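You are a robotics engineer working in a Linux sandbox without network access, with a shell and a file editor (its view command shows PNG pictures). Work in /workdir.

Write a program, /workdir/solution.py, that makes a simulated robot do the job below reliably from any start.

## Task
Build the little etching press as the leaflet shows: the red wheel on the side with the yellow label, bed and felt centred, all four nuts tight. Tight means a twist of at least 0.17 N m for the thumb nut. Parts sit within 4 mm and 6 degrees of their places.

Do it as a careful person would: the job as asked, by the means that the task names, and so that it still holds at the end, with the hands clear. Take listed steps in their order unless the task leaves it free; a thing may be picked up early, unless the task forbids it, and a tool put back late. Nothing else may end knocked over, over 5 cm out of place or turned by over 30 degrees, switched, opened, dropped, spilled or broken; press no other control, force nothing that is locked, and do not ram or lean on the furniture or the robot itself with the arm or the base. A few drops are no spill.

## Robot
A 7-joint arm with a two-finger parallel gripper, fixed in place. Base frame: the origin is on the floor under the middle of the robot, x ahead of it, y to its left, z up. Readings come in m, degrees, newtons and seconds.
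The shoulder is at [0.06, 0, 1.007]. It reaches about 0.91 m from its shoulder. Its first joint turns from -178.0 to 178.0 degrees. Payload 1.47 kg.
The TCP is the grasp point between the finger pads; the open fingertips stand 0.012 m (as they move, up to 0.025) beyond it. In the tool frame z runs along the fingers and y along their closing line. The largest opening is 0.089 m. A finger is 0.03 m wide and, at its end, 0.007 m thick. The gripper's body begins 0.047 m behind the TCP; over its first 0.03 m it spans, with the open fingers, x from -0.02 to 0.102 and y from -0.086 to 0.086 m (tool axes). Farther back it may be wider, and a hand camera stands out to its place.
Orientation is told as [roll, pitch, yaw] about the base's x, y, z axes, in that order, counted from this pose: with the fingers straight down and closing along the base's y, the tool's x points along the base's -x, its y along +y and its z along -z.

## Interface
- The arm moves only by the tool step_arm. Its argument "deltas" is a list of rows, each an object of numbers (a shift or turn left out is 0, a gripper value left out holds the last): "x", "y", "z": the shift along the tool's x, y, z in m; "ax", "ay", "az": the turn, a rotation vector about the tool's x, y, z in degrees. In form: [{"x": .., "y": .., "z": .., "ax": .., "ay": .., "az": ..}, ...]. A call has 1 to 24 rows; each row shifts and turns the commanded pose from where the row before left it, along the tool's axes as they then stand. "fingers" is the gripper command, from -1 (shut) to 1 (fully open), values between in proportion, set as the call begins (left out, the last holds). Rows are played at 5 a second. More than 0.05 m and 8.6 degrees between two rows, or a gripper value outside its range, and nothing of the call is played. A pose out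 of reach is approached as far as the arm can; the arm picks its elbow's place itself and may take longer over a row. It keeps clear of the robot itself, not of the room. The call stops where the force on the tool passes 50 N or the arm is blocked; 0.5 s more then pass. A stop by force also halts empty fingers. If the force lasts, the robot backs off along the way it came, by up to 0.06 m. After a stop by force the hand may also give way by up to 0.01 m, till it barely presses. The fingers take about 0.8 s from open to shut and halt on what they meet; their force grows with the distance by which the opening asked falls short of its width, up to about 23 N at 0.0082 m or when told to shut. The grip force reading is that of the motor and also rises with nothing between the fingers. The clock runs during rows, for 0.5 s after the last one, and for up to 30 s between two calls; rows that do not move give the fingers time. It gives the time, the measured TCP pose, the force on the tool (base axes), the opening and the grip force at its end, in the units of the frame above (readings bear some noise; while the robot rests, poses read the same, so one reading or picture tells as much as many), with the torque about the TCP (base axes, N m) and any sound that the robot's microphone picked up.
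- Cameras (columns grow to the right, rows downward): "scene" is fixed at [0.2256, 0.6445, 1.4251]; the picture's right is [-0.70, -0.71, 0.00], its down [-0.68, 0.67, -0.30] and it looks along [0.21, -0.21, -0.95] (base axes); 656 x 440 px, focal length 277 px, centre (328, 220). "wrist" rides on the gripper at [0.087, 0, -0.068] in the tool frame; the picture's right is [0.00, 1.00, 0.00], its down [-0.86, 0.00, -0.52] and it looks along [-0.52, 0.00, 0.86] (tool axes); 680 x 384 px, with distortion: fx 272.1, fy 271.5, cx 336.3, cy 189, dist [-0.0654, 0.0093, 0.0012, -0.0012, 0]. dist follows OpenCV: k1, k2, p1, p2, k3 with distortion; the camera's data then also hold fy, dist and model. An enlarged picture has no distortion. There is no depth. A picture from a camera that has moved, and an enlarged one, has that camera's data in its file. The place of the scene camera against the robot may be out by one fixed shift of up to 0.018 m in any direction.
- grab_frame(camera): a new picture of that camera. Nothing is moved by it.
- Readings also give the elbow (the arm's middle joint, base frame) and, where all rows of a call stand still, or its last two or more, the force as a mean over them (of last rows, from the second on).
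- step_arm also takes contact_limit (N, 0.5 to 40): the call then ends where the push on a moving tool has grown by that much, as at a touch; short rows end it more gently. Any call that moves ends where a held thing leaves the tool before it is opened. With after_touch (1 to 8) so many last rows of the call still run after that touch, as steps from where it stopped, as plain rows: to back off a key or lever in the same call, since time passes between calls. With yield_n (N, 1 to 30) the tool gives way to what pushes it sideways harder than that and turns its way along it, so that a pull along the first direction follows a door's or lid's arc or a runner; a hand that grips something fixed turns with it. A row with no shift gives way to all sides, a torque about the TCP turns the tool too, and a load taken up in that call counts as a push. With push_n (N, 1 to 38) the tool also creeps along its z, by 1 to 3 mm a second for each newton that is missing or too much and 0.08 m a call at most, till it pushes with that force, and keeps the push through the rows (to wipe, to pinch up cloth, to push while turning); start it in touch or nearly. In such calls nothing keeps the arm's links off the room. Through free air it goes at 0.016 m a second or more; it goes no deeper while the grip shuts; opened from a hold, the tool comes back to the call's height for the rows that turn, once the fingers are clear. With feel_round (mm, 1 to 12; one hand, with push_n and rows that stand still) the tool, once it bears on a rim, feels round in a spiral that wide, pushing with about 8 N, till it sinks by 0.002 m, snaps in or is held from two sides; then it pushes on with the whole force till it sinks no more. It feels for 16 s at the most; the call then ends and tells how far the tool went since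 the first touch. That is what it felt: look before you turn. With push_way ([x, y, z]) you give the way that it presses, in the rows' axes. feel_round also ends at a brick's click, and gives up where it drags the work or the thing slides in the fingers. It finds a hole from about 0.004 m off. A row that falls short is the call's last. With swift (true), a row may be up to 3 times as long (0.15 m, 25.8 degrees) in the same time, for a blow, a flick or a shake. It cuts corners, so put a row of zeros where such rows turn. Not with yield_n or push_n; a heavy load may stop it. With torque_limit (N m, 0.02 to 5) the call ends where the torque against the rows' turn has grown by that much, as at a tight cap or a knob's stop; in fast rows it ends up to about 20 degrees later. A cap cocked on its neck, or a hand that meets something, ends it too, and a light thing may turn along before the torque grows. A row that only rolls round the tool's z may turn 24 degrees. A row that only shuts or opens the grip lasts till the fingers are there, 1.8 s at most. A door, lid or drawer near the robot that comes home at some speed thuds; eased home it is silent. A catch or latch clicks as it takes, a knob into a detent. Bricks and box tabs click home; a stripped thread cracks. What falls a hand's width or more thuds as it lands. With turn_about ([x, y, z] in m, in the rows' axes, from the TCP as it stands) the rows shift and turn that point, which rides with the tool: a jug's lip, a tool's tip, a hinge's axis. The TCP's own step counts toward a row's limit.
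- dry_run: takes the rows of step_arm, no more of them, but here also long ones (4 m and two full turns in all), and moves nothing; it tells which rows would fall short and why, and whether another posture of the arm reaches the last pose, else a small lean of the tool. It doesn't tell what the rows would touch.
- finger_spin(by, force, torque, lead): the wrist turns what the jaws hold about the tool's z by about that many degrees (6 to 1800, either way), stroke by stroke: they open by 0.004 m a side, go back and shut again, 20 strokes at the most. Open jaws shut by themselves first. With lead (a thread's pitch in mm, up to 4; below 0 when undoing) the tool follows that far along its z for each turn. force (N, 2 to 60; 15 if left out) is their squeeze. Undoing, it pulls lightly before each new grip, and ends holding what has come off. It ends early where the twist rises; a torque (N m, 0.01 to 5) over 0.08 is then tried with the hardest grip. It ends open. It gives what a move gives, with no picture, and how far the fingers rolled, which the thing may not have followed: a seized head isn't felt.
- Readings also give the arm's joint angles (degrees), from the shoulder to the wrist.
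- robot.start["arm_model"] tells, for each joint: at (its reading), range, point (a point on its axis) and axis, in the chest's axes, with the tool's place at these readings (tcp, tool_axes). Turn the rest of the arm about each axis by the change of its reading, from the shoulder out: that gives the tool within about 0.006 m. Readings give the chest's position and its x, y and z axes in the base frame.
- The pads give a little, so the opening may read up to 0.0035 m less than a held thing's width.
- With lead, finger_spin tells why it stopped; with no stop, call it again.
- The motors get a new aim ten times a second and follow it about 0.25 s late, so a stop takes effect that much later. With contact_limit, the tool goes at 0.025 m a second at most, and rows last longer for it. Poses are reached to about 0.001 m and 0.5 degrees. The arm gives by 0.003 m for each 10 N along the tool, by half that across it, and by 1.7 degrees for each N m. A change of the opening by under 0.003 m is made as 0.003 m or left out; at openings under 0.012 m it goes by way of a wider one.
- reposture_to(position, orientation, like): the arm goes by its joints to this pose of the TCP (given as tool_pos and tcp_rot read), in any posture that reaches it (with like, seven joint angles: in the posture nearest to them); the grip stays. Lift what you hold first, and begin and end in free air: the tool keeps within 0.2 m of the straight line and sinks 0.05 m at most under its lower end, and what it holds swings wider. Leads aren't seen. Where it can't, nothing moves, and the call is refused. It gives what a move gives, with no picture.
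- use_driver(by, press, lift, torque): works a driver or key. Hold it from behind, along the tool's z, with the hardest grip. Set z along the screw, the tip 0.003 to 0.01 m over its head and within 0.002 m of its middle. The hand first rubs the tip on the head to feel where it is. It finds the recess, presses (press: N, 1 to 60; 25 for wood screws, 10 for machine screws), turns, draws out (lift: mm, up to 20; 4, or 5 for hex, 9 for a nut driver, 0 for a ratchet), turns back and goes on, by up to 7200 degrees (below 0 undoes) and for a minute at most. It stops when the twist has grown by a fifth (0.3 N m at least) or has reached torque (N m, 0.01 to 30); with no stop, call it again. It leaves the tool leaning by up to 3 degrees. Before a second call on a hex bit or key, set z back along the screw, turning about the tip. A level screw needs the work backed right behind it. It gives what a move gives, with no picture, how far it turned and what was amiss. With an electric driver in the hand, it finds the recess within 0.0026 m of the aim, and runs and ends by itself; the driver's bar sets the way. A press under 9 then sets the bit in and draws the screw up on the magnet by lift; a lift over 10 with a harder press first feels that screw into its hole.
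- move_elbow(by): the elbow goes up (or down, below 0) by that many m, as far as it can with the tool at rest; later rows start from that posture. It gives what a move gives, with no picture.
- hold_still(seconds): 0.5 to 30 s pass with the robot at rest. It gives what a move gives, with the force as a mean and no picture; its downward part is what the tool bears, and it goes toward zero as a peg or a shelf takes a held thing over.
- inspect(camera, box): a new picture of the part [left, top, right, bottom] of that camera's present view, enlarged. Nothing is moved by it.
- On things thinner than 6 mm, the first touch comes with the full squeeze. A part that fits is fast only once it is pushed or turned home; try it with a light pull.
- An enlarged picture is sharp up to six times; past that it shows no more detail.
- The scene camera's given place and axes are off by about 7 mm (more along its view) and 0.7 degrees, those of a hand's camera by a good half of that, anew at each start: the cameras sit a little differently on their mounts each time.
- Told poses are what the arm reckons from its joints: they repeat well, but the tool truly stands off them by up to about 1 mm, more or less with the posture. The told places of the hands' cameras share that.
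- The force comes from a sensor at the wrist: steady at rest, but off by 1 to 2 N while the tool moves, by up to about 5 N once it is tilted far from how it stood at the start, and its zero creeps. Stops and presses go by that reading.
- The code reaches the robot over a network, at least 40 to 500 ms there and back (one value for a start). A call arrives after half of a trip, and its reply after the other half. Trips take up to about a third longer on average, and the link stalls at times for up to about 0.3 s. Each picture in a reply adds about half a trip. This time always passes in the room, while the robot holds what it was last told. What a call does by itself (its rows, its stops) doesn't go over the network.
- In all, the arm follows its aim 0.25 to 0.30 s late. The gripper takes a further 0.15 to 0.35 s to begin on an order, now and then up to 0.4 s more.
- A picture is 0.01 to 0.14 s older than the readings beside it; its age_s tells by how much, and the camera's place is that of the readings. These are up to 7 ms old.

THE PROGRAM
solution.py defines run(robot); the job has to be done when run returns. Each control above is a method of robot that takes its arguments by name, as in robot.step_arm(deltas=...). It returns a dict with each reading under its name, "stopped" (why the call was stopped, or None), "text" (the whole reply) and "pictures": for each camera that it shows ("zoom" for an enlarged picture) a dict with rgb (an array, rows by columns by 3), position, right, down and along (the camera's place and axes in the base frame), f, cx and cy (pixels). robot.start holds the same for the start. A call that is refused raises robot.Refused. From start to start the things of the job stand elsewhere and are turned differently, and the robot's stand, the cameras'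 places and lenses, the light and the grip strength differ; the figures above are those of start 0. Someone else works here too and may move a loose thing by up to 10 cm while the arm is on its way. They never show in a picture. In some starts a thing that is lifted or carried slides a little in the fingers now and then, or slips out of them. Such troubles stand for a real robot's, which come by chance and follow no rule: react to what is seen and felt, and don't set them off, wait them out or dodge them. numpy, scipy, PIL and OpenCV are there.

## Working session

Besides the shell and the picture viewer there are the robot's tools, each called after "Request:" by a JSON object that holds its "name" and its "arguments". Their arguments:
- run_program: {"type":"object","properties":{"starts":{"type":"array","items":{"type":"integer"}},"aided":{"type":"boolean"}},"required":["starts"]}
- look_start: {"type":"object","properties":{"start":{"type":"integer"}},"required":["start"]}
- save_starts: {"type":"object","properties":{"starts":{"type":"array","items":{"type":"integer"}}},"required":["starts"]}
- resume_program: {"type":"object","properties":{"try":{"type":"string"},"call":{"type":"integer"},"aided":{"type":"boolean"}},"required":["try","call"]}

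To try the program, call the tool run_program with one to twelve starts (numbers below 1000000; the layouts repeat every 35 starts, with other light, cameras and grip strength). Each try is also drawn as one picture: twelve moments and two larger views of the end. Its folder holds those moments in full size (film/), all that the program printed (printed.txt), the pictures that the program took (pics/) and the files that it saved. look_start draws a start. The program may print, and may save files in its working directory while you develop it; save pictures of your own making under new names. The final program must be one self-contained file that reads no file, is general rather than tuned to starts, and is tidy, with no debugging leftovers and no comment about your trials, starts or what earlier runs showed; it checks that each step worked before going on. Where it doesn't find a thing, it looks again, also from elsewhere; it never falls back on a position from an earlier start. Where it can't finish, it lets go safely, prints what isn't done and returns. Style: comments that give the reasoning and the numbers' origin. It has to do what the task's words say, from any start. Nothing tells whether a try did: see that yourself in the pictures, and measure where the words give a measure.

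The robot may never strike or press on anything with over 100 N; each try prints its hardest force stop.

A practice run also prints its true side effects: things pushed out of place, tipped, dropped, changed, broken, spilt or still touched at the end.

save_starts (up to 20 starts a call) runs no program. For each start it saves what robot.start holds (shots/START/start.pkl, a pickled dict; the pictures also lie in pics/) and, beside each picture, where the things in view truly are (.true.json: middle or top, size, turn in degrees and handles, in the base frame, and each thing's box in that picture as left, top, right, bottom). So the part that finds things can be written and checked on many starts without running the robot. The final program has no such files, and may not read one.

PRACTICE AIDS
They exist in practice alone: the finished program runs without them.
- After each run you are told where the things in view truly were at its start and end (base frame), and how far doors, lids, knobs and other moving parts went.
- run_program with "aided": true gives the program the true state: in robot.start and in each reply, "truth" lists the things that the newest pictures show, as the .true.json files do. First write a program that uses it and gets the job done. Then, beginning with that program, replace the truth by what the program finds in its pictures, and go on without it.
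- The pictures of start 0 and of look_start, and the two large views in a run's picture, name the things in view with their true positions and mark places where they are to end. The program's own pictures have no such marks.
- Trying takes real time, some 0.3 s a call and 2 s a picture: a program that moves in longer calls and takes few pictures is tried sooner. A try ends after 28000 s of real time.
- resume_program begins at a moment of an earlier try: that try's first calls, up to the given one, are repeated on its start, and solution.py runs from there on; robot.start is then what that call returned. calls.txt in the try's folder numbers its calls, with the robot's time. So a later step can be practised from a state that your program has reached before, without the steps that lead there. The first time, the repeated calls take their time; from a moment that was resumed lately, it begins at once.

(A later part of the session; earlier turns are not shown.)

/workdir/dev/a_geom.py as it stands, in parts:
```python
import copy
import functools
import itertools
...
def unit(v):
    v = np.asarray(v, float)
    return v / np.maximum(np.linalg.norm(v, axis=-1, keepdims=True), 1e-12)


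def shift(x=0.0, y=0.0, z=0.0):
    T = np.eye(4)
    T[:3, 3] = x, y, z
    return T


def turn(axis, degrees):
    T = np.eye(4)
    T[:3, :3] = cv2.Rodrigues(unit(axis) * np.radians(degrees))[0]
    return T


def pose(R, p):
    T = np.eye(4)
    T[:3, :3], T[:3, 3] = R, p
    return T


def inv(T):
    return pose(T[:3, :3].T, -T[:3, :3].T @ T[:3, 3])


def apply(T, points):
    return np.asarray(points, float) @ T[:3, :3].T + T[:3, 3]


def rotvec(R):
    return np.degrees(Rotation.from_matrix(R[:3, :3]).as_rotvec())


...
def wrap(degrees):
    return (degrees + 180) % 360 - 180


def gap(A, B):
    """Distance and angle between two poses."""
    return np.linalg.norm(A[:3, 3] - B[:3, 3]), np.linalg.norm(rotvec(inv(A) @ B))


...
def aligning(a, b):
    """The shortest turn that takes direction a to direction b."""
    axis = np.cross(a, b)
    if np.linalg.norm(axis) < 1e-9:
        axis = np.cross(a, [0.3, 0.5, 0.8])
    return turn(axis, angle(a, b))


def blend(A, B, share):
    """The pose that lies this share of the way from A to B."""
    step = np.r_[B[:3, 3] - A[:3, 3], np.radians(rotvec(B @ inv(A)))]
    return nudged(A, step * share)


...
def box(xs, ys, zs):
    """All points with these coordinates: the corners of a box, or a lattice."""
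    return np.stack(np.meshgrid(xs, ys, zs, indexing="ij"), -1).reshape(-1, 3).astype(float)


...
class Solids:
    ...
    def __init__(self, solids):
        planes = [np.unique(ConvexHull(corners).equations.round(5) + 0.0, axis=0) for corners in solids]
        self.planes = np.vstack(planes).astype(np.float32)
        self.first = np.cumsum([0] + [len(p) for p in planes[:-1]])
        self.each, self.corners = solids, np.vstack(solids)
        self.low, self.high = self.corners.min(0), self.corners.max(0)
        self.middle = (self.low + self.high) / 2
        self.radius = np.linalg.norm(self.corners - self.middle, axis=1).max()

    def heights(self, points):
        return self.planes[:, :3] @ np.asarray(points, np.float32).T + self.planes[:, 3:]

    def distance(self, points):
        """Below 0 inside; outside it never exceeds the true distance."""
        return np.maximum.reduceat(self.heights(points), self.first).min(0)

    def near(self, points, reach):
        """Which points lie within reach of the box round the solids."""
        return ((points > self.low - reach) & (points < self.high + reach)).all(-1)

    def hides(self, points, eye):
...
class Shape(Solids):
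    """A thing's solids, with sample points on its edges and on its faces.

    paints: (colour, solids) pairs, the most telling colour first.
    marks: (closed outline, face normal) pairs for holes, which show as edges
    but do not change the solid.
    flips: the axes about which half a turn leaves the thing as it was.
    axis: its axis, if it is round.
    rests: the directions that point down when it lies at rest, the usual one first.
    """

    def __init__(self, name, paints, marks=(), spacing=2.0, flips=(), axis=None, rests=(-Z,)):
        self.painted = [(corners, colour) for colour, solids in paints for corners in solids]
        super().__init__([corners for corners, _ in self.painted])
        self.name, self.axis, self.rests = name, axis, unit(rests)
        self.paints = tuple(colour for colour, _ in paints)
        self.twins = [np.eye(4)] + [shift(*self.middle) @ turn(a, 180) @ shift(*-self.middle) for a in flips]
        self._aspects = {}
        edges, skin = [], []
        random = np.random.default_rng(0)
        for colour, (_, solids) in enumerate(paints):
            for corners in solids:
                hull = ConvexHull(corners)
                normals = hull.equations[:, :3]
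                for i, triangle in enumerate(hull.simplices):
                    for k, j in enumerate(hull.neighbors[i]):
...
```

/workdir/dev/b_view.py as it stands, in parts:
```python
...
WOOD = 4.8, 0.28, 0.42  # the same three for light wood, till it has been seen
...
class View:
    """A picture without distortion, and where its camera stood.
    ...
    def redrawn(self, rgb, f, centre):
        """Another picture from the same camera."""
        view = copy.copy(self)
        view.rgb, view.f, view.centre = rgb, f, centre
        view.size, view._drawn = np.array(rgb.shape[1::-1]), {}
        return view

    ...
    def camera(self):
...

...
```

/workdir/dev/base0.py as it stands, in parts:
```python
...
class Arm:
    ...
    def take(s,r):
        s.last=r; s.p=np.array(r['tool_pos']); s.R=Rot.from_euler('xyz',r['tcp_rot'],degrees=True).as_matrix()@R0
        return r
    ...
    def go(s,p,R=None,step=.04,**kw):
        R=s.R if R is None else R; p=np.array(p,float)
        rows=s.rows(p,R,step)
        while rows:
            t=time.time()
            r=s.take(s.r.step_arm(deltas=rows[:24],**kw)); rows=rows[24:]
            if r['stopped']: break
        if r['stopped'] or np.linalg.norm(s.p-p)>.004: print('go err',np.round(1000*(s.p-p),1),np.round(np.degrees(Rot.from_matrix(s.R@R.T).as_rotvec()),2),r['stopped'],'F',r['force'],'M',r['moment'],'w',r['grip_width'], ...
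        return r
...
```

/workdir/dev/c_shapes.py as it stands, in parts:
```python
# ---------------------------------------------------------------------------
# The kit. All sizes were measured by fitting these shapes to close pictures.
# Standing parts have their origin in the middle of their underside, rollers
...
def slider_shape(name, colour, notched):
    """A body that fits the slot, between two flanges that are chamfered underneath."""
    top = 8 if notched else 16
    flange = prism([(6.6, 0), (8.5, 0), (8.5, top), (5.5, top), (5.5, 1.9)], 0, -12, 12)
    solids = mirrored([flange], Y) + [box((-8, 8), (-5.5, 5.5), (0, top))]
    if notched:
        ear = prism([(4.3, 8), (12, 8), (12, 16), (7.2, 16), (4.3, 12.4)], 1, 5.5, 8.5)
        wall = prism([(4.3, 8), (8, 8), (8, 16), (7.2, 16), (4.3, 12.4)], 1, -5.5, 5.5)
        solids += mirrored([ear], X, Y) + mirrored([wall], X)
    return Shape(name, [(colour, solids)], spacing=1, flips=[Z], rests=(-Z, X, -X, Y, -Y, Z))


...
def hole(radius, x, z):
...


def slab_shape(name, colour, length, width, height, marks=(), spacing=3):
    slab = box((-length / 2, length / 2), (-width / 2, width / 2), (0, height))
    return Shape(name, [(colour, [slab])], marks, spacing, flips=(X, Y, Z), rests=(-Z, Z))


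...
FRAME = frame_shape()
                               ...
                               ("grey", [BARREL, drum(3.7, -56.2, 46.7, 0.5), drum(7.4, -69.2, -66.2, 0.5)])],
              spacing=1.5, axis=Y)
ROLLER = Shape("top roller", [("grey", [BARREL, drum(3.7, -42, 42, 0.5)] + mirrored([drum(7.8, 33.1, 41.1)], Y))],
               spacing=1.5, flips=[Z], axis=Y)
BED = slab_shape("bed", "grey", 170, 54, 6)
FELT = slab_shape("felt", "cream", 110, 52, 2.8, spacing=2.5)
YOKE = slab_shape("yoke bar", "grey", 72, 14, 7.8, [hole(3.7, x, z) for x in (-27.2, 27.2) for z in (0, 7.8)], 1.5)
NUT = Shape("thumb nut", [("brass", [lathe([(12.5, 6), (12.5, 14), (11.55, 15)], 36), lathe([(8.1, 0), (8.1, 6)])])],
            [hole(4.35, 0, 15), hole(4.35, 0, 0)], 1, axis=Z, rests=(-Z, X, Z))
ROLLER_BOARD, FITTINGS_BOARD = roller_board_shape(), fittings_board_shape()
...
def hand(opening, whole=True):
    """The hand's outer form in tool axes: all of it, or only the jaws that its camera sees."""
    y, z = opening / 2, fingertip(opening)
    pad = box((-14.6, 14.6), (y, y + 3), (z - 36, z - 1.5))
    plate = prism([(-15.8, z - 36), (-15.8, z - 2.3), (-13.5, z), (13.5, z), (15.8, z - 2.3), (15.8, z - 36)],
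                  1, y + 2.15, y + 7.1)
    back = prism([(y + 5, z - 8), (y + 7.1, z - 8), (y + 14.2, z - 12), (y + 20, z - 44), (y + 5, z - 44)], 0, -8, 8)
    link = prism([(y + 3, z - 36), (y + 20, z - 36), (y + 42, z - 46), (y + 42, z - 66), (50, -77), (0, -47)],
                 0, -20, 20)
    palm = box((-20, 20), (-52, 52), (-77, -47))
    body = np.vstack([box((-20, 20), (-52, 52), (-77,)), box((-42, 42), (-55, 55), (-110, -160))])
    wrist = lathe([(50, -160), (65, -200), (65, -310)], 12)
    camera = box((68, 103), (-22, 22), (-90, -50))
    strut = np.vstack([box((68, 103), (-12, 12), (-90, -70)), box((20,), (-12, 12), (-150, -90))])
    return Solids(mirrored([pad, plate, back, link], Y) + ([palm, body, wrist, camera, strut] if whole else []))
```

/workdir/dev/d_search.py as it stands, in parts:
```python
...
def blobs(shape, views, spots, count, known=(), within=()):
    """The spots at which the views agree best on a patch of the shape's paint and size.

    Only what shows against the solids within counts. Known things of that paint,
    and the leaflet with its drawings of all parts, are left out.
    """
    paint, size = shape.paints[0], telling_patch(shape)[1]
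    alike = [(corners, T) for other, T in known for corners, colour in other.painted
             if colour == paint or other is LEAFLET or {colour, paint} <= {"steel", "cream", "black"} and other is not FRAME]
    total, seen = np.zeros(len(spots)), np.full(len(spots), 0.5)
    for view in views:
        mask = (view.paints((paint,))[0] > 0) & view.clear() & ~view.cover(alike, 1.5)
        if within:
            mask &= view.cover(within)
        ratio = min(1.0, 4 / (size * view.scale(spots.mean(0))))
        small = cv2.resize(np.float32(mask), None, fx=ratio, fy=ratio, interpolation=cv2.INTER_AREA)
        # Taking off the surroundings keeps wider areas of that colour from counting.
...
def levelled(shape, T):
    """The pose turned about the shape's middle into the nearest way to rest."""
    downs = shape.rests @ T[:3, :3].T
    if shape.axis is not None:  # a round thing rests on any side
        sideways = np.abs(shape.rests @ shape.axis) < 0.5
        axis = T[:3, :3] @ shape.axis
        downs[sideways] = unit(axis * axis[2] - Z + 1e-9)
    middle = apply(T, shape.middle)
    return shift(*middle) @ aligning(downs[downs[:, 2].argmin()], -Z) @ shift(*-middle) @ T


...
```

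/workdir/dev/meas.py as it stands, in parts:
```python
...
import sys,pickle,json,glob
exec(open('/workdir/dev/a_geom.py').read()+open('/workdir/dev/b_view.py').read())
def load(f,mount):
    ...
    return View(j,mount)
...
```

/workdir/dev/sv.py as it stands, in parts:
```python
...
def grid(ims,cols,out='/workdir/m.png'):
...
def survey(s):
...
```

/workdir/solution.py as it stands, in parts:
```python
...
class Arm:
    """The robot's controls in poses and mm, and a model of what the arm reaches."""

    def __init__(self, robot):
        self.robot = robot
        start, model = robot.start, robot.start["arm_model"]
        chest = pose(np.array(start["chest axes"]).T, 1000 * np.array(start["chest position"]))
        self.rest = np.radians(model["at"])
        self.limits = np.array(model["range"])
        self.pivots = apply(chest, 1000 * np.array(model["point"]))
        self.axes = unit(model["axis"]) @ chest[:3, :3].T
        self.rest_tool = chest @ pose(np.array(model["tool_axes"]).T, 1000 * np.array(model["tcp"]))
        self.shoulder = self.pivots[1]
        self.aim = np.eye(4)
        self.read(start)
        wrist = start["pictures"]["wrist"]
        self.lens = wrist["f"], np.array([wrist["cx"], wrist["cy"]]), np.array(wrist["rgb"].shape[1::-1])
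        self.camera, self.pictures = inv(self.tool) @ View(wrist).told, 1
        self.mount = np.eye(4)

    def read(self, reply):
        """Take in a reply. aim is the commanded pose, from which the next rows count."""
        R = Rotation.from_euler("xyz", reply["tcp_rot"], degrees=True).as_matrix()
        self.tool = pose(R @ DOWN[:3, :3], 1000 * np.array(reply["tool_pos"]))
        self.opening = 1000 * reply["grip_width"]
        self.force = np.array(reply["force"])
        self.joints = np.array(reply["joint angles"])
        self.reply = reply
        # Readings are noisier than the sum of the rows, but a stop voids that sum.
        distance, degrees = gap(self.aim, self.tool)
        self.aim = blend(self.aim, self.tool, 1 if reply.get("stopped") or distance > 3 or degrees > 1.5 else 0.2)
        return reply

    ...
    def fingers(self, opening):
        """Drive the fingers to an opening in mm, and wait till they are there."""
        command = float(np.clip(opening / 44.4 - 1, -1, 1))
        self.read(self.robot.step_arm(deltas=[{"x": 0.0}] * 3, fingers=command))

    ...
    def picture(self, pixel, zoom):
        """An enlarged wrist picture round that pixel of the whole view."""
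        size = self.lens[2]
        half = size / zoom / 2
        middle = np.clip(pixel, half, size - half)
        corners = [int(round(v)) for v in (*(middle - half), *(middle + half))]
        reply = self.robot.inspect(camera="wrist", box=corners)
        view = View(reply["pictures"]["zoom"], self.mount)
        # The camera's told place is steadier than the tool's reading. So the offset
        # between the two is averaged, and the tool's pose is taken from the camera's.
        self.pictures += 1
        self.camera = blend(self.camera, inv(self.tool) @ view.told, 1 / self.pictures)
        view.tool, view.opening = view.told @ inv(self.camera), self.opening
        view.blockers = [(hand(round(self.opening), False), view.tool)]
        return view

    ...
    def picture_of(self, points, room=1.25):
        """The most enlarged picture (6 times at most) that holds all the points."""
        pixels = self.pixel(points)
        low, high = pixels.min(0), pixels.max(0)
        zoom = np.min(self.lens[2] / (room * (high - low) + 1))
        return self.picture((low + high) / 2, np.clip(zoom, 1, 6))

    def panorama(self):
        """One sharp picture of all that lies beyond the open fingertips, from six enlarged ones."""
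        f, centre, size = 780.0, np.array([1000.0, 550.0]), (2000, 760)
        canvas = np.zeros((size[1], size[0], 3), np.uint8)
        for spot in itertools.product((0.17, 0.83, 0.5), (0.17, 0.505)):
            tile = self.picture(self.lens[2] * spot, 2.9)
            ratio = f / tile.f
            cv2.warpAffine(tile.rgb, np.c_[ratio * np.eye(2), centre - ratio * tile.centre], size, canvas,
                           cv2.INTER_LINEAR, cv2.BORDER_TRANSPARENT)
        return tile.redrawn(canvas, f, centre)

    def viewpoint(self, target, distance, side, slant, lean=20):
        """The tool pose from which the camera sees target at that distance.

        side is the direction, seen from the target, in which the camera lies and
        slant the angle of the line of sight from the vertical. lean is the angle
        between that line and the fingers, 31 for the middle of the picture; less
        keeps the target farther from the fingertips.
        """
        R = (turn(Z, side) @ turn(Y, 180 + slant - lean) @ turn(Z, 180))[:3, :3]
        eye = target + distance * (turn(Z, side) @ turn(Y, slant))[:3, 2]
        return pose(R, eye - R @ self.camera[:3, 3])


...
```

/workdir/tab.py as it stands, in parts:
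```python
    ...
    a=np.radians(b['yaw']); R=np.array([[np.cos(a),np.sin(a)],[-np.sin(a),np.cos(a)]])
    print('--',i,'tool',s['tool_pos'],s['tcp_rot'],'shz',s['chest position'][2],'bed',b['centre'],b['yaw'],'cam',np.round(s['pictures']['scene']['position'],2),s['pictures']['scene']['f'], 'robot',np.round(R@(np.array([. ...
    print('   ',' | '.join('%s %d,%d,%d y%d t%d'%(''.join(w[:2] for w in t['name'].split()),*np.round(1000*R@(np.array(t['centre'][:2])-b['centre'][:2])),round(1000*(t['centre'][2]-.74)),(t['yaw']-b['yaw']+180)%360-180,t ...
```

View /workdir/runs/010_start0/o_09yokec.jpg

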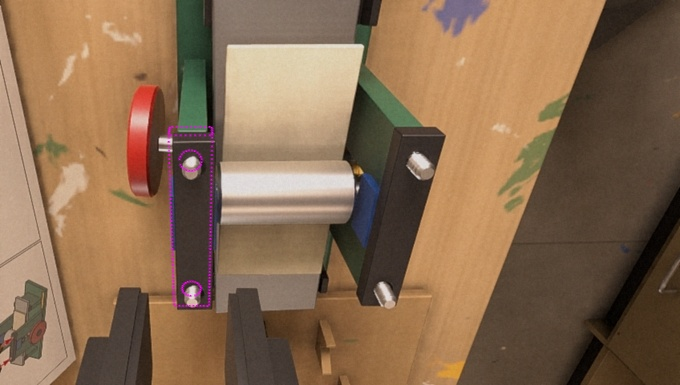

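```bash
cd /workdir && awk '/^def run/,0' runs/008_start0/solution.py; cat dev/t1.py dev/t2.py dev/t3.py; python3 tab.py | grep -e '--' | cut -c1-110; grep -A12 '===== 10nut' runs/010_start0/log.txt | cut -c1-700 | tail -7; python3 -c "import numpy, scipy, cv2, sys; print(numpy.__version__, scipy.__version__, cv2.__version__, sys.version)"
```

```text
def run(robot):
    arm=Arm(robot); D={'truth':robot.start['truth']}
    def keep(v): return dict(rgb=cv2.imencode('.png',v.rgb)[1],told=v.told,f=v.f,centre=v.centre,tool=v.tool,opening=arm.opening)
    f=1000*np.array([t for t in robot.start['truth'] if t['name']=='press frame'][0]['centre']); f[2]=740
    out=[t for t in robot.start['truth'] if t['name']=='yoke bar'][0]['yaw']+90
    az=heading(arm.tool[:3,3]-arm.shoulder)
    arm.play([shift(z=1100-arm.tool[2,3])@arm.tool])
    swing(arm,arm.viewpoint(apply(turn(Z,az),[540,0,740])+(60,0,0),500,az,0))
    D['over']=[keep(arm.picture(arm.lens[1],1))]
    az=heading(f-arm.shoulder)
    swing(arm,arm.viewpoint(f+apply(turn(Z,az),[60,0,0]),520,az,0,28))
    D['over'].append(keep(arm.picture(arm.lens[1],1)))
    D['pano']=[]
    for d in (-260,-30,200):
        p=f+apply(turn(Z,out),[-20,d,0])
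        swing(arm,arm.viewpoint(p,420,out,0))
        D['pano'].append(keep(arm.panorama()))
    D['cal']=[]
    for side,slant,d in ((az+100,35,330),(az,25,230),(az-100,35,330),(az-150,40,260)):
        g=arm.viewpoint(f+(0,0,50),d,side,slant,25)
        if arm.solve(g) is None: continue
        swing(arm,g)
        D['cal'].append(keep(arm.picture_of(f+box((-80,80),(-80,80),(0,90)),1)))
    swing(arm,arm.viewpoint(f+apply(turn(Z,out),[0,-330,0]),250,out-90,0,31))
    D['fingers']=[keep(arm.picture((340,300),1.9))]
    arm.play([arm.tool],settle=4,fingers=-.3); arm.pause()
    D['fingers'].append(keep(arm.picture((340,290),3)))
    pickle.dump(D,open('survey.pkl','wb'))
exec(open('/workdir/dev/sv.py').read())
C=pickle.load(open('dev/cal5.pkl','rb'))
N={'drive roller':DRIVE,'press bed':BED,'felt pad':FELT,'top roller':ROLLER,'brass bearing':BEARING,'pressure block':BLOCK,'yoke bar':YOKE,'thumb nut':NUT}
ims=[]; out={}
for s in C:
    D,m=survey(s); m[:]=C[s][1]; out[s]=[(FRAME,C[s][0])]; t0=time.time()
    for t in D['truth']:
        if t['name'] not in N: continue
        sh=N[t['name']]; c=1000*np.array(t['centre'])
        V=[v for v in (v.crop(c,sh.radius+6,3) for v in D['pano']) if v]
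        if t['tilt']<2: P=np.array([shift(*c)@turn(Z,t['yaw'])@shift(*-sh.middle)])
        else: P=np.array([shift(*c)@turn(Z,a)@turn(X,t['tilt'])@turn(Z,b)@shift(*-sh.middle) for a in range(0,360,12) for b in range(0,360,12)])
        P=climb(sh,P,V,(2,1,.5),20,colour=0)
        P=[fit(sh,p,V,(1.5,1,.7,.5)) for p in P[:4]]; T=max(P,key=lambda p:agreement(sh,p,V))
        out[s].append((t['name'],T)); print(s,t['name'],t['tilt'],round(angle(T[:3,2],Z)),len(V),(apply(T,sh.middle)-c).round(1),round(agreement(sh,T,V),2)) if s in(3,9,10) else 0
    out[s][0]=('press frame',C[s][0])
pickle.dump(out,open('dev/poses.pkl','wb'))
import cv2,json,glob,numpy as np
F=sorted(glob.glob('runs/009_start0/pics/*zoom.png'))[2::2]
L=[(cv2.imread(f,0).astype(np.float32),json.load(open(f[:-4]+'.json'))) for f in F]
w=cv2.createHanningWindow(L[0][0].shape[::-1],cv2.CV_32F)
for k in [1,2,3,4,5,6,15,16]:
    (a,ja),(b,jb)=L[k-1],L[k]
    g=lambda x: cv2.GaussianBlur(x,(0,0),2)-cv2.GaussianBlur(x,(0,0),15)
    M=np.eye(2,3,dtype=np.float32); d=1000*(np.array(jb['position'])-ja['position'])
    z=(1000*ja['position'][2]-748)/-ja['along'][2]
    pred=-np.array([d@ja['right'],d@ja['down']])*ja['f']/z-ja['f']*np.array([np.dot(jb['along'],ja['right']),np.dot(jb['along'],ja['down'])])
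    M[:,2]=pred
    _,M=cv2.findTransformECC(g(a),g(b),M,cv2.MOTION_TRANSLATION)
    print(k,(pred*z/ja['f']).round(2),(M[:,2]*z/ja['f']).round(2))
exec(open('/workdir/dev/sv.py').read())
COL={'green':(0,200,0),'black':(60,0,60),'steel':(170,170,170),'cream':(200,255,255),'board':(30,70,110),'brass':(0,220,255),'blue':(255,60,0),'red':(0,0,255)}
ims=[]
for s,k in ((10,0),(3,2),(9,2),(2,0),(5,0),(1,2)):
    D,m=survey(s)
    v=D['pano'][k]; print(s,v.wood,D['over'][0].wood)
    im=np.zeros_like(v.rgb)
    for n in ('board','steel','black','cream','green','brass','blue','red'): im[v.paint(n)>0]=COL[n]
    ims.append(cv2.resize(im[:,300:1700],None,fx=.5,fy=.5,interpolation=cv2.INTER_AREA))
grid(ims,2)
-- 0 tool [0.0947, 0.4343, 1.06] [0.0, 0.0, 0.0] shz 1.0072 bed [0.217, 0.74, 0.76] -45.0 cam [0.23 0.64 1.43]
-- 1 tool [0.1126, 0.4652, 1.062] [0.0, 0.0, -0.1] shz 1.007 bed [0.183, 0.696, 0.76] -48.0 cam [0.39 0.49 1.4
-- 2 tool [0.3675, 0.1335, 1.0609] [-0.1, 0.0, 0.0] shz 1.0069 bed [0.147, 0.599, 0.76] -45.0 cam [0.22 0.49 1
-- 3 tool [0.3274, 0.3233, 1.0331] [0.0, 0.0, 0.1] shz 1.007 bed [0.182, 0.634, 0.76] -45.0 cam [0.23 0.64 1.2
-- 4 tool [0.3861, 0.0655, 1.0866] [0.0, 0.0, -0.1] shz 1.0071 bed [0.146, 0.643, 0.76] -44.0 cam [0.06 0.64 1
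-- 5 tool [0.475, 0.2429, 1.0049] [0.0, 0.1, 0.0] shz 1.007 bed [0.146, 0.674, 0.76] -43.0 cam [0.07 0.65 1.43
-- 6 tool [0.4672, -0.0086, 1.0697] [0.0, 0.0, 0.0] shz 1.0069 bed [0.182, 0.617, 0.76] -48.0 cam [0.06 0.49 1
-- 7 tool [0.2616, 0.4543, 1.0534] [0.0, 0.0, -0.1] shz 1.0072 bed [0.142, 0.67, 0.76] -44.0 cam [ 0.41 -0.63 
-- 8 tool [0.4092, 0.3435, 1.0256] [0.0, -0.1, 0.0] shz 1.007 bed [0.122, 0.628, 0.76] -48.0 cam [0.39 0.64 1.
-- 9 tool [0.4337, 0.2688, 1.0249] [0.0, 0.0, 0.0] shz 1.0069 bed [0.151, 0.737, 0.76] -43.0 cam [0.06 0.51 1.
-- 10 tool [0.391, 0.3637, 1.0813] [0.0, 0.0, 0.0] shz 1.0071 bed [0.52, 0.471, 0.76] -87.0 cam [ 0.24 -0.63  
-- 11 tool [-0.0003, 0.4085, 1.0552] [0.0, 0.0, 0.0] shz 1.0072 bed [0.11, 0.627, 0.76] -47.0 cam [0.05 0.64 1
-- 12 tool [0.4439, 0.1687, 1.0428] [0.0, 0.0, 0.0] shz 1.0068 bed [0.139, 0.663, 0.76] -43.0 cam [0.23 0.64 1
-- 13 tool [0.1859, 0.4309, 1.0428] [0.0, 0.0, -0.1] shz 1.0067 bed [0.111, 0.705, 0.76] -45.0 cam [0.39 0.64 
-- 14 tool [0.461, 0.0162, 1.012] [-0.1, -0.1, -0.1] shz 1.0072 bed [0.214, 0.71, 0.76] -45.0 cam [0.4  0.49 1
-- 15 tool [0.2628, 0.3127, 1.021] [0.1, -0.1, 0.0] shz 1.0072 bed [0.145, 0.673, 0.76] -43.0 cam [0.22 0.64 1
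-- 16 tool [0.2779, 0.4223, 1.0231] [0.0, 0.0, 0.0] shz 1.007 bed [0.217, 0.67, 0.76] -45.0 cam [0.21 0.64 1.4
-- 17 tool [0.3926, 0.3305, 1.0609] [0.0, 0.0, 0.0] shz 1.0071 bed [0.323, 0.705, 0.76] -45.0 cam [0.07 0.51 1
-- 18 tool [0.2652, 0.4494, 1.0508] [0.0, 0.0, 0.0] shz 1.007 bed [0.112, 0.698, 0.76] -48.0 cam [0.4  0.64 1.
-- 19 tool [0.1944, 0.3629, 1.0632] [0.0, 0.0, 0.0] shz 1.0071 bed [0.141, 0.739, 0.76] -41.0 cam [0.06 0.65 1
hover t 479.8 stop None F [ 0.  -0.5 -0.6] M [0.06, 0.01, 0.0] w 24.8 22.3 None
in hand [ 0.81  0.25 -0.32] [1.32 0.46 0.  ] 0.8222057515547673 frame [0.3  0.17 0.03] 0.2448892750539215
mouth t 483.2 stop stopped in row 6: the force on the tool changed by as much as was asked; the commanded pose now lies on the row's line, as far along as the tool got F [-0.2 -0.3  0.3] M [0.03, -0.01, 0.0] w 24.8 22.3 None
[ 27.59  37.18 106.93]
rest t 484.3 stop None F [-0.2 -0.2  0. ] M [0.03, 0.0, 0.0] w 24.8 22.8 None
[ 27.59  37.18 106.93]
t: 546.8
2.3.5 1.16.1 4.12.0 3.13.15 (main, Aug  5 2026, 12:25:43) [GCC 15.3.0]
```

```bash
cd /workdir && python3 - <<'E'
import re
def sub(f,a,b,n=1):
    s=open(f).read(); assert s.count(a)>=1,(f,a); open(f,'w').write(s.replace(a,b))
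f='dev/a_geom.py'
sub(f,'import copy\n','import collections\nimport copy\n')
sub(f,'''def pose(R, p):
    T = np.eye(4)
    T[:3, :3], T[:3, 3] = R, p
    return T
''','''def pose(R, p):
    """One pose, or a row of them."""
    T = np.zeros(np.broadcast_shapes(np.shape(R)[:-2], np.shape(p)[:-1]) + (4, 4))
    T[..., :3, :3], T[..., :3, 3], T[..., 3, 3] = R, p, 1
    return T
''')
sub(f,'''def apply(T, points):
''','''def about(point, T):
    """The turn T, made about that point."""
    return shift(*point) @ T @ shift(*-np.asarray(point))


def apply(T, points):
''')
sub(f,'''        planes = [np.unique(ConvexHull(corners).equations.round(5) + 0.0, axis=0) for corners in solids]
        self.planes = np.vstack(planes).astype(np.float32)
''','''        hulls = [ConvexHull(corners) for corners in solids]
        planes = [np.float32(np.unique(hull.equations.round(5) + 0.0, axis=0)) for hull in hulls]
        self.pieces = [(p, hull.min_bound[:, None], hull.max_bound[:, None]) for p, hull in zip(planes, hulls)]
        self.planes = np.vstack(planes)
''')
sub(f,'''    def distance(self, points):
        """Below 0 inside; outside it never exceeds the true distance."""
        return np.maximum.reduceat(self.heights(points), self.first).min(0)

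    def near(self, points, reach):
        """Which points lie within reach of the box round the solids."""
        return ((points > self.low - reach) & (points < self.high + reach)).all(-1)
''','''    def distance(self, points, reach=2.0):
        """Below 0 inside; outside it exceeds neither the true distance nor reach."""
        found = np.full(len(points), reach, np.float32)
        near = np.flatnonzero(((points > self.low - reach) & (points < self.high + reach)).all(1))
        columns = np.ascontiguousarray(points[near].T, np.float32)
        for planes, low, high in self.pieces if len(near) else ():
            close = ((columns > low - reach) & (columns < high + reach)).all(0)
            index = near[close]
            found[index] = np.minimum(found[index], (planes[:, :3] @ columns[:, close] + planes[:, 3:]).max(0))
        return found
''')
sub(f,'''    rests: the directions that point down when it lies at rest, the usual one first.
    """

    def __init__(self, name, paints, marks=(), spacing=2.0, flips=(), axis=None, rests=(-Z,)):
''','''    rests: the directions that point down when it lies at rest, the usual one first.
    widths: its width along x, y and z where the jaws can take it that way, else 0.
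    weight: in N, where that matters.
    """

    def __init__(self, name, paints, marks=(), spacing=2.0, flips=(), axis=None, rests=(-Z,), widths=(), weight=0):
''')
sub(f,'''        self.name, self.axis, self.rests = name, axis, unit(rests)
''','''        self.name, self.axis, self.rests, self.widths, self.weight = name, axis, unit(rests), widths, weight
''')
sub(f,'''        self.twins = [np.eye(4)] + [shift(*self.middle) @ turn(a, 180) @ shift(*-self.middle) for a in flips]
''','''        self.twins = np.array([np.eye(4)] + [about(self.middle, turn(a, 180)) for a in flips])
        self.spins = np.array([np.eye(4)] if axis is None else [turn(axis, a) for a in range(0, 360, 15)])
''')
f='dev/c_shapes.py'
sub(f,'''spacing=1, flips=[Z], rests=(-Z, X, -X, Y, -Y, Z))''','''spacing=1, flips=[Z], rests=(-Z, X, -X, Y, -Y, Z), widths=(24, 17, 16))''')
sub(f,'''def slab_shape(name, colour, length, width, height, marks=(), spacing=3):
    slab = box((-length / 2, length / 2), (-width / 2, width / 2), (0, height))
    return Shape(name, [(colour, [slab])], marks, spacing, flips=(X, Y, Z), rests=(-Z, Z))
''','''def slab_shape(name, colour, length, width, height, **more):
    slab = box((-length / 2, length / 2), (-width / 2, width / 2), (0, height))
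    return Shape(name, [(colour, [slab])], flips=(X, Y, Z), rests=(-Z, Z), widths=(0, width, 0), **more)
''')
sub(f,'''              spacing=1.5, axis=Y)''','''              spacing=1.5, axis=Y, widths=(26, 0, 0), weight=3)''')
sub(f,'''spacing=1.5, flips=[Z], axis=Y)''','''spacing=1.5, flips=[Z], axis=Y, widths=(26, 0, 0), weight=2.5)''')
sub(f,'''170, 54, 6)''','''170, 54, 6, spacing=3, weight=1.5)''')
sub(f,'''YOKE = slab_shape("yoke bar", "grey", 72, 14, 7.8, [hole(3.7, x, z) for x in (-27.2, 27.2) for z in (0, 7.8)], 1.5)''',
'''YOKE = slab_shape("yoke bar", "grey", 72, 14, 7.8, spacing=1.5,
                  marks=[hole(3.7, x, z) for x in (-27.2, 27.2) for z in (0, 7.8)])''')
sub(f,'''1, axis=Z, rests=(-Z, X, Z))''','''1, axis=Z, rests=(-Z, X, Z), widths=(0, 25, 15))''')
sub(f,'(50, -77), (0, -47)]','(50, -77), (12, -47)]')
f='dev/d_search.py'
sub(f,'''{colour, paint} <= {"steel", "cream", "black"} and other is not FRAME]''','''{colour, paint} == {"grey", "cream"}]''')
sub(f,'''    middle = apply(T, shape.middle)
    return shift(*middle) @ aligning(downs[downs[:, 2].argmin()], -Z) @ shift(*-middle) @ T
''','''    return about(apply(T, shape.middle), aligning(downs[downs[:, 2].argmin()], -Z)) @ T
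''')
E
cat > dev/e_arm.py <<'E'


# ---------------------------------------------------------------------------
# The arm
# ---------------------------------------------------------------------------
DOWN = np.diag([-1.0, 1.0, -1.0])  # the tool's axes at tcp_rot = 0
WIDE = 89  # the jaws' largest opening


class Arm:
    """The robot's controls in poses and mm, and a model of what the arm reaches."""

    def __init__(self, robot):
        self.robot = robot
        start, model = robot.start, robot.start["arm_model"]
        chest = pose(np.array(start["chest axes"]).T, 1000 * np.array(start["chest position"]))
        self.rest = np.radians(model["at"])
        self.pivots = apply(chest, 1000 * np.array(model["point"]))
        self.axes = unit(model["axis"]) @ chest[:3, :3].T
        self.rest_tool = chest @ pose(np.array(model["tool_axes"]).T, 1000 * np.array(model["tcp"]))
        self.shoulder = self.pivots[1]
        self.aim = np.eye(4)
        self.read(start)
        wrist = start["pictures"]["wrist"]
        self.lens = wrist["f"], np.array([wrist["cx"], wrist["cy"]]), np.array(wrist["rgb"].shape[1::-1])
        self.mount, self.wood = np.eye(4), WOOD
        self.camera, self.pictures = inv(self.tool) @ View(wrist, self.mount, self.wood).told, 1

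    def read(self, reply):
        """Take in a reply. aim is the commanded pose, from which the next rows count."""
        R = Rotation.from_euler("xyz", reply["tcp_rot"], degrees=True).as_matrix()
        self.tool = pose(R @ DOWN, 1000 * np.array(reply["tool_pos"]))
        self.opening = 1000 * reply["grip_width"]
        self.force, self.moment = np.array(reply["force"]), np.array(reply["moment"])
        self.joints = np.array(reply["joint angles"])
        self.stopped = reply.get("stopped") or ""
        # Readings are noisier than the sum of the rows, but a stop voids that sum.
        distance, degrees = gap(self.aim, self.tool)
        self.aim = blend(self.aim, self.tool, 1 if self.stopped or distance > 3 or degrees > 1.5 else 0.2)

    def forward(self, joints):
        """The tool's poses, and their Jacobians, for rows of joint angles (rad)."""
        T, axes, pivots = np.tile(np.eye(4), (len(joints), 1, 1)), [], []
        for axis, pivot, change in zip(self.axes, self.pivots, (joints - self.rest).T):
            axes.append(T[:, :3, :3] @ axis)
            pivots.append(T[:, :3, :3] @ pivot + T[:, :3, 3])
            R = Rotation.from_rotvec(change[:, None] * axis).as_matrix()
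            T = T @ pose(R, pivot - R @ pivot)
        T = T @ self.rest_tool
        return T, np.concatenate([np.cross(axes, T[:, :3, 3] - pivots), axes], 2).transpose(1, 2, 0)

    def solve(self, tools):
        """Joint angles (degrees) for a row of poses, with the elbow up; nan where out of reach."""
        x, z, out = tools[:, :3, 0], tools[:, :3, 2], tools[:, :3, 3] - self.shoulder
        level = x + x[:, 2:] / (1 - z[:, 2:]) * (z - Z)  # the tool's x, once its z is turned straight down
        joints = np.tile(np.radians([0.0, 10, 0, 100, 0, 75, 0]), (len(tools), 1))
        joints[:, 0] = np.arctan2(out[:, 1], out[:, 0])
        joints[:, 6] = joints[:, 0] - np.arctan2(level[:, 1], level[:, 0])
        # A radian counts like 300 mm, about the length of the hand.
        # The third joint, which swings the elbow out, is made dear to use.
        weight, cost = np.repeat([1 / 300, 1], 3), 1e-3 * np.diag([1, 1, 30, 1, 1, 1, 1])
        todo = np.arange(len(tools))
        for _ in range(14):
            if not len(todo):
                break
            now, J = self.forward(joints[todo])
            twist = np.cross(now[:, :3, :3], tools[todo, :3, :3], axis=1).sum(2) / 2
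            miss = weight * np.c_[tools[todo, :3, 3] - now[:, :3, 3], twist]
            Jt = J.transpose(0, 2, 1) * weight
            step = np.linalg.solve(Jt @ Jt.transpose(0, 2, 1) + cost, Jt @ miss[..., None])[..., 0]
            joints[todo] += step / np.maximum(1, np.abs(step).max(1, keepdims=True) / 0.6)
            todo = todo[np.abs(miss).max(1) > 1e-3]
        joints[todo] = np.nan
        return wrap(np.degrees(joints))

    def strain(self, tools):
        """For a row of poses: 0 where easy, 1 at the edge of what is used, inf beyond."""
        q = self.solve(tools).T
        # The arm is straight at an elbow angle of 24 degrees; near that, and near
        # the end of a joint's range, it swings its elbow about or falls short.
        share = np.max([(abs(q[0]) - 150) / 20, (75 - q[3]) / 35, (q[3] - 140) / 22, (abs(q[4]) - 40) / 40,
                        (20 - q[5]) / 50, (q[5] - 125) / 30, (abs(q[6]) - 120) / 42], 0)
        return np.where(share <= 1, np.maximum(share, 0), np.inf)

    def play(self, poses, stride=40, settle=1, **options):
        """Move through the poses in straight lines, stride mm a row. False if the move was stopped.

        Rows stay a little under the robot's limits of 50 mm and 8.6 degrees.
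        """
        aims = [self.aim]
        for goal in poses:
            begin, (distance, degrees) = aims[-1], gap(aims[-1], goal)
            count = int(max(distance / stride, degrees / 8.4)) + 1
            aims += [blend(begin, goal, (k + 1) / count) for k in range(count)]
        aims += aims[-1:] * settle
        steps = [inv(a) @ b for a, b in zip(aims, aims[1:])]
        rows = [dict(zip(("x", "y", "z", "ax", "ay", "az"), map(float, (*step[:3, 3] / 1000, *rotvec(step)))))
                for step in steps]
        for k in range(0, len(rows), 24):
            self.aim = aims[:k + 25][-1]
            self.read(self.robot.step_arm(deltas=rows[k:k + 24], **options))
            if self.stopped:
                return False
        return True

    def swing(self, goal):
        """Poses on the straight line from here to the goal, turned as the joints would turn the hand."""
        end = self.solve(goal[None])[0]
        end = np.where(np.isnan(end), self.joints, end)
        count = int(max(np.abs(end - self.joints).max() / 8, gap(self.aim, goal)[0] / 35)) + 2
        path = self.forward(np.radians(np.linspace(self.joints, end, count)))[0]
        path[:, :3, 3] = np.linspace(self.aim[:3, 3], goal[:3, 3], count)
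        path[0], path[-1] = self.aim, goal
        return path

    def fingers(self, opening):
        """Drive the fingers to an opening in mm, and wait till they are there."""
        self.play([], settle=3, fingers=float(np.clip(opening / 44.4 - 1, -1, 1)))

    def pause(self):
        """Let the arm come to rest, so that the force reads true."""
        self.read(self.robot.hold_still(seconds=0.5))

    def spin(self, **options):
        self.read(self.robot.finger_spin(**options))
        self.aim = self.tool

    def picture(self, pixel, zoom):
        """An enlarged wrist picture round that pixel of the whole view."""
        size = self.lens[2]
        half = size / zoom / 2
        middle = np.clip(pixel, half, size - half)
        corners = [int(round(v)) for v in (*(middle - half), *(middle + half))]
        reply = self.robot.inspect(camera="wrist", box=corners)
        view = View(reply["pictures"]["zoom"], self.mount, self.wood)
        # The camera's told place is steadier than the tool's reading. So the offset
        # between the two is averaged, and the tool's pose is taken from the camera's.
        self.pictures += 1
        self.camera = blend(self.camera, inv(self.tool) @ view.told, 1 / self.pictures)
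        view.tool, view.opening = view.told @ inv(self.camera), self.opening
        view.blockers = [(hand(round(self.opening), False), view.tool)]
        return view

    def picture_of(self, points, room=1.25):
        """The most enlarged picture (6 times at most) that holds all the points."""
        f, centre, size = self.lens
        local = apply(inv(self.tool @ self.camera @ self.mount), points)
        flat = local[:, :2] / np.maximum(local[:, 2:], 1e-3)
        barrel = 1 - 0.06 * np.minimum((flat ** 2).sum(1, keepdims=True), 2)  # the lens's k1
        pixels = np.clip(centre + f * flat * barrel, 0, size)
        low, high = pixels.min(0), pixels.max(0)
        return self.picture((low + high) / 2, np.clip(np.min(size / (room * (high - low) + 1)), 1, 6))

    def panorama(self):
        """One sharp picture of all that lies beyond the open fingertips, from six enlarged ones."""
        f, centre, size = 780.0, np.array([1000.0, 550.0]), (2000, 760)
        canvas = np.zeros((size[1], size[0], 3), np.uint8)
        for spot in itertools.product((0.17, 0.83, 0.5), (0.17, 0.505)):
            tile = self.picture(self.lens[2] * spot, 2.9)
            ratio = f / tile.f
            cv2.warpAffine(tile.rgb, np.c_[ratio * np.eye(2), centre - ratio * tile.centre], size, canvas,
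                           cv2.INTER_LINEAR, cv2.BORDER_TRANSPARENT)
        return tile.redrawn(canvas, f, centre)

    def viewpoint(self, target, distance, side, slant, lean=20):
        """The tool pose from which the camera sees target at that distance.

        side is the direction, seen from the target, in which the camera lies and
        slant the angle of the line of sight from the vertical. lean is the angle
        between that line and the fingers, 31 for the middle of the picture; less
        keeps the target farther from the fingertips.
        """
        R = (turn(Z, side) @ turn(Y, 180 + slant - lean) @ turn(Z, 180))[:3, :3]
        eye = target + distance * (turn(Z, side) @ turn(Y, slant))[:3, 2]
        return pose(R, eye - R @ self.camera[:3, 3])
E
cat > dev/t9.py <<'E'
exec(open('/workdir/dev/sv.py').read())
np.set_printoptions(suppress=True,precision=1,linewidth=200)
class R: start=pickle.load(open('shots/0/start.pkl','rb'))
arm=Arm(R)
print(arm.solve(arm.tool[None]),arm.joints)
t0=time.time(); print(arm.strain(arm.tool[None]),time.time()-t0)
for z in (770,910):
  P=np.array([shift(60+r,0,z)@turn(Z,180)@pose(DOWN,[0,0,0]) for r in range(250,760,30)]); print(arm.solve(P)[:,3],arm.strain(P))
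P=np.array([shift(60+r,0,800)@turn(Z,a)@turn(Y,b)@pose(DOWN,[0,0,0]) for r in range(300,760,30) for a in range(0,360,15) for b in range(-60,61,10)])
t0=time.time(); s=arm.strain(P); print(len(P),np.isfinite(s).mean(),time.time()-t0)
D,m=survey(10); grid([v.rgb[::2,::2,::-1] for v in D['pano'][:2]],1)
E
python3 dev/t9.py; python3 dev/t6.py 0 3 10
```

```text
[[ 85.4  -8.5   0.  110.9   0.   77.6 -94.6]] [ 84.8  -8.5   0.6 110.9   0.   77.7 -94.6]
[0.] 0.0015270709991455078
[173.2 167.4 161.6 155.7 149.8 143.6 137.4 130.8 124.1 116.9 109.4 101.3  92.4  82.3  70.5  54.7   nan] [inf inf 1.  0.7 0.4 0.2 0.  0.  0.  0.  0.  0.  0.  0.  0.1 0.6 inf]
[162.5 157.9 153.  147.9 142.5 136.8 130.8 124.5 117.9 110.8 103.2  94.9  85.7  74.9  61.5  39.9   nan] [inf 0.8 0.6 0.4 0.1 0.  0.  0.  0.  0.  0.  0.  0.  0.  0.4 inf inf]
4992 0.6035657051282052 0.09782958030700684
[-554. -274.    0.] [574. 199.   0.]
0 roller 0.51* 0.09 0.31(4,6) | bed 0.55(11,1) 0.28 0.53* | felt 0.73* 0.72* 0.72* | roller 0.49* 0.35(3,6) 0.13 | bar 0.58* 0.61* 0.13 0.14 | block 0.55* 0.58* 0.23(15,90) 0.16 | nut th0.52/0.27* th0.49/0.24* be0.57/0.28* be0.65/0.31* th0.47/0.23* th0.44/0.27* be0.48/0.32(5,94) th0.39/0.27 70
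[-544. -279.    0.] [574. 189.   0.]
3 roller 0.46* 0.21(10,7) 0.45* | bed 0.64(7,2) 0.21 0.45 | felt 0.57* 0.53* 0.48(7,1) | roller 0.47* 0.25 0.12 | bar 0.58* 0.21 0.59* 0.24 | block 0.68* 0.58(2,29) 0.45(12,90) 0.50(7,1) | nut th0.52/0.27* th0.50/0.25* th0.49/0.21* be0.55/0.28* th0.48/0.24* be0.59/0.28* be0.43/0.42 th0.48/0.25* 78
[-554. -274.    0.] [559. 199.   0.]
10 roller 0.50* 0.33(5,1) 0.07 | bed 0.64(10,4) 0.38 0.62(5,1) | felt 0.78* 0.76* 0.75* | roller 0.25 0.49* 0.23 | bar 0.33 0.18 0.19 0.64* | block 0.66(0,179) 0.67* 0.46(6,1) 0.66(0,179) | nut th0.61/0.23* th0.56/0.20* be0.58/0.29* th0.49/0.25* be0.61/0.28* th0.56/0.26* be0.49/0.28* th0.50/0.22* 73
```

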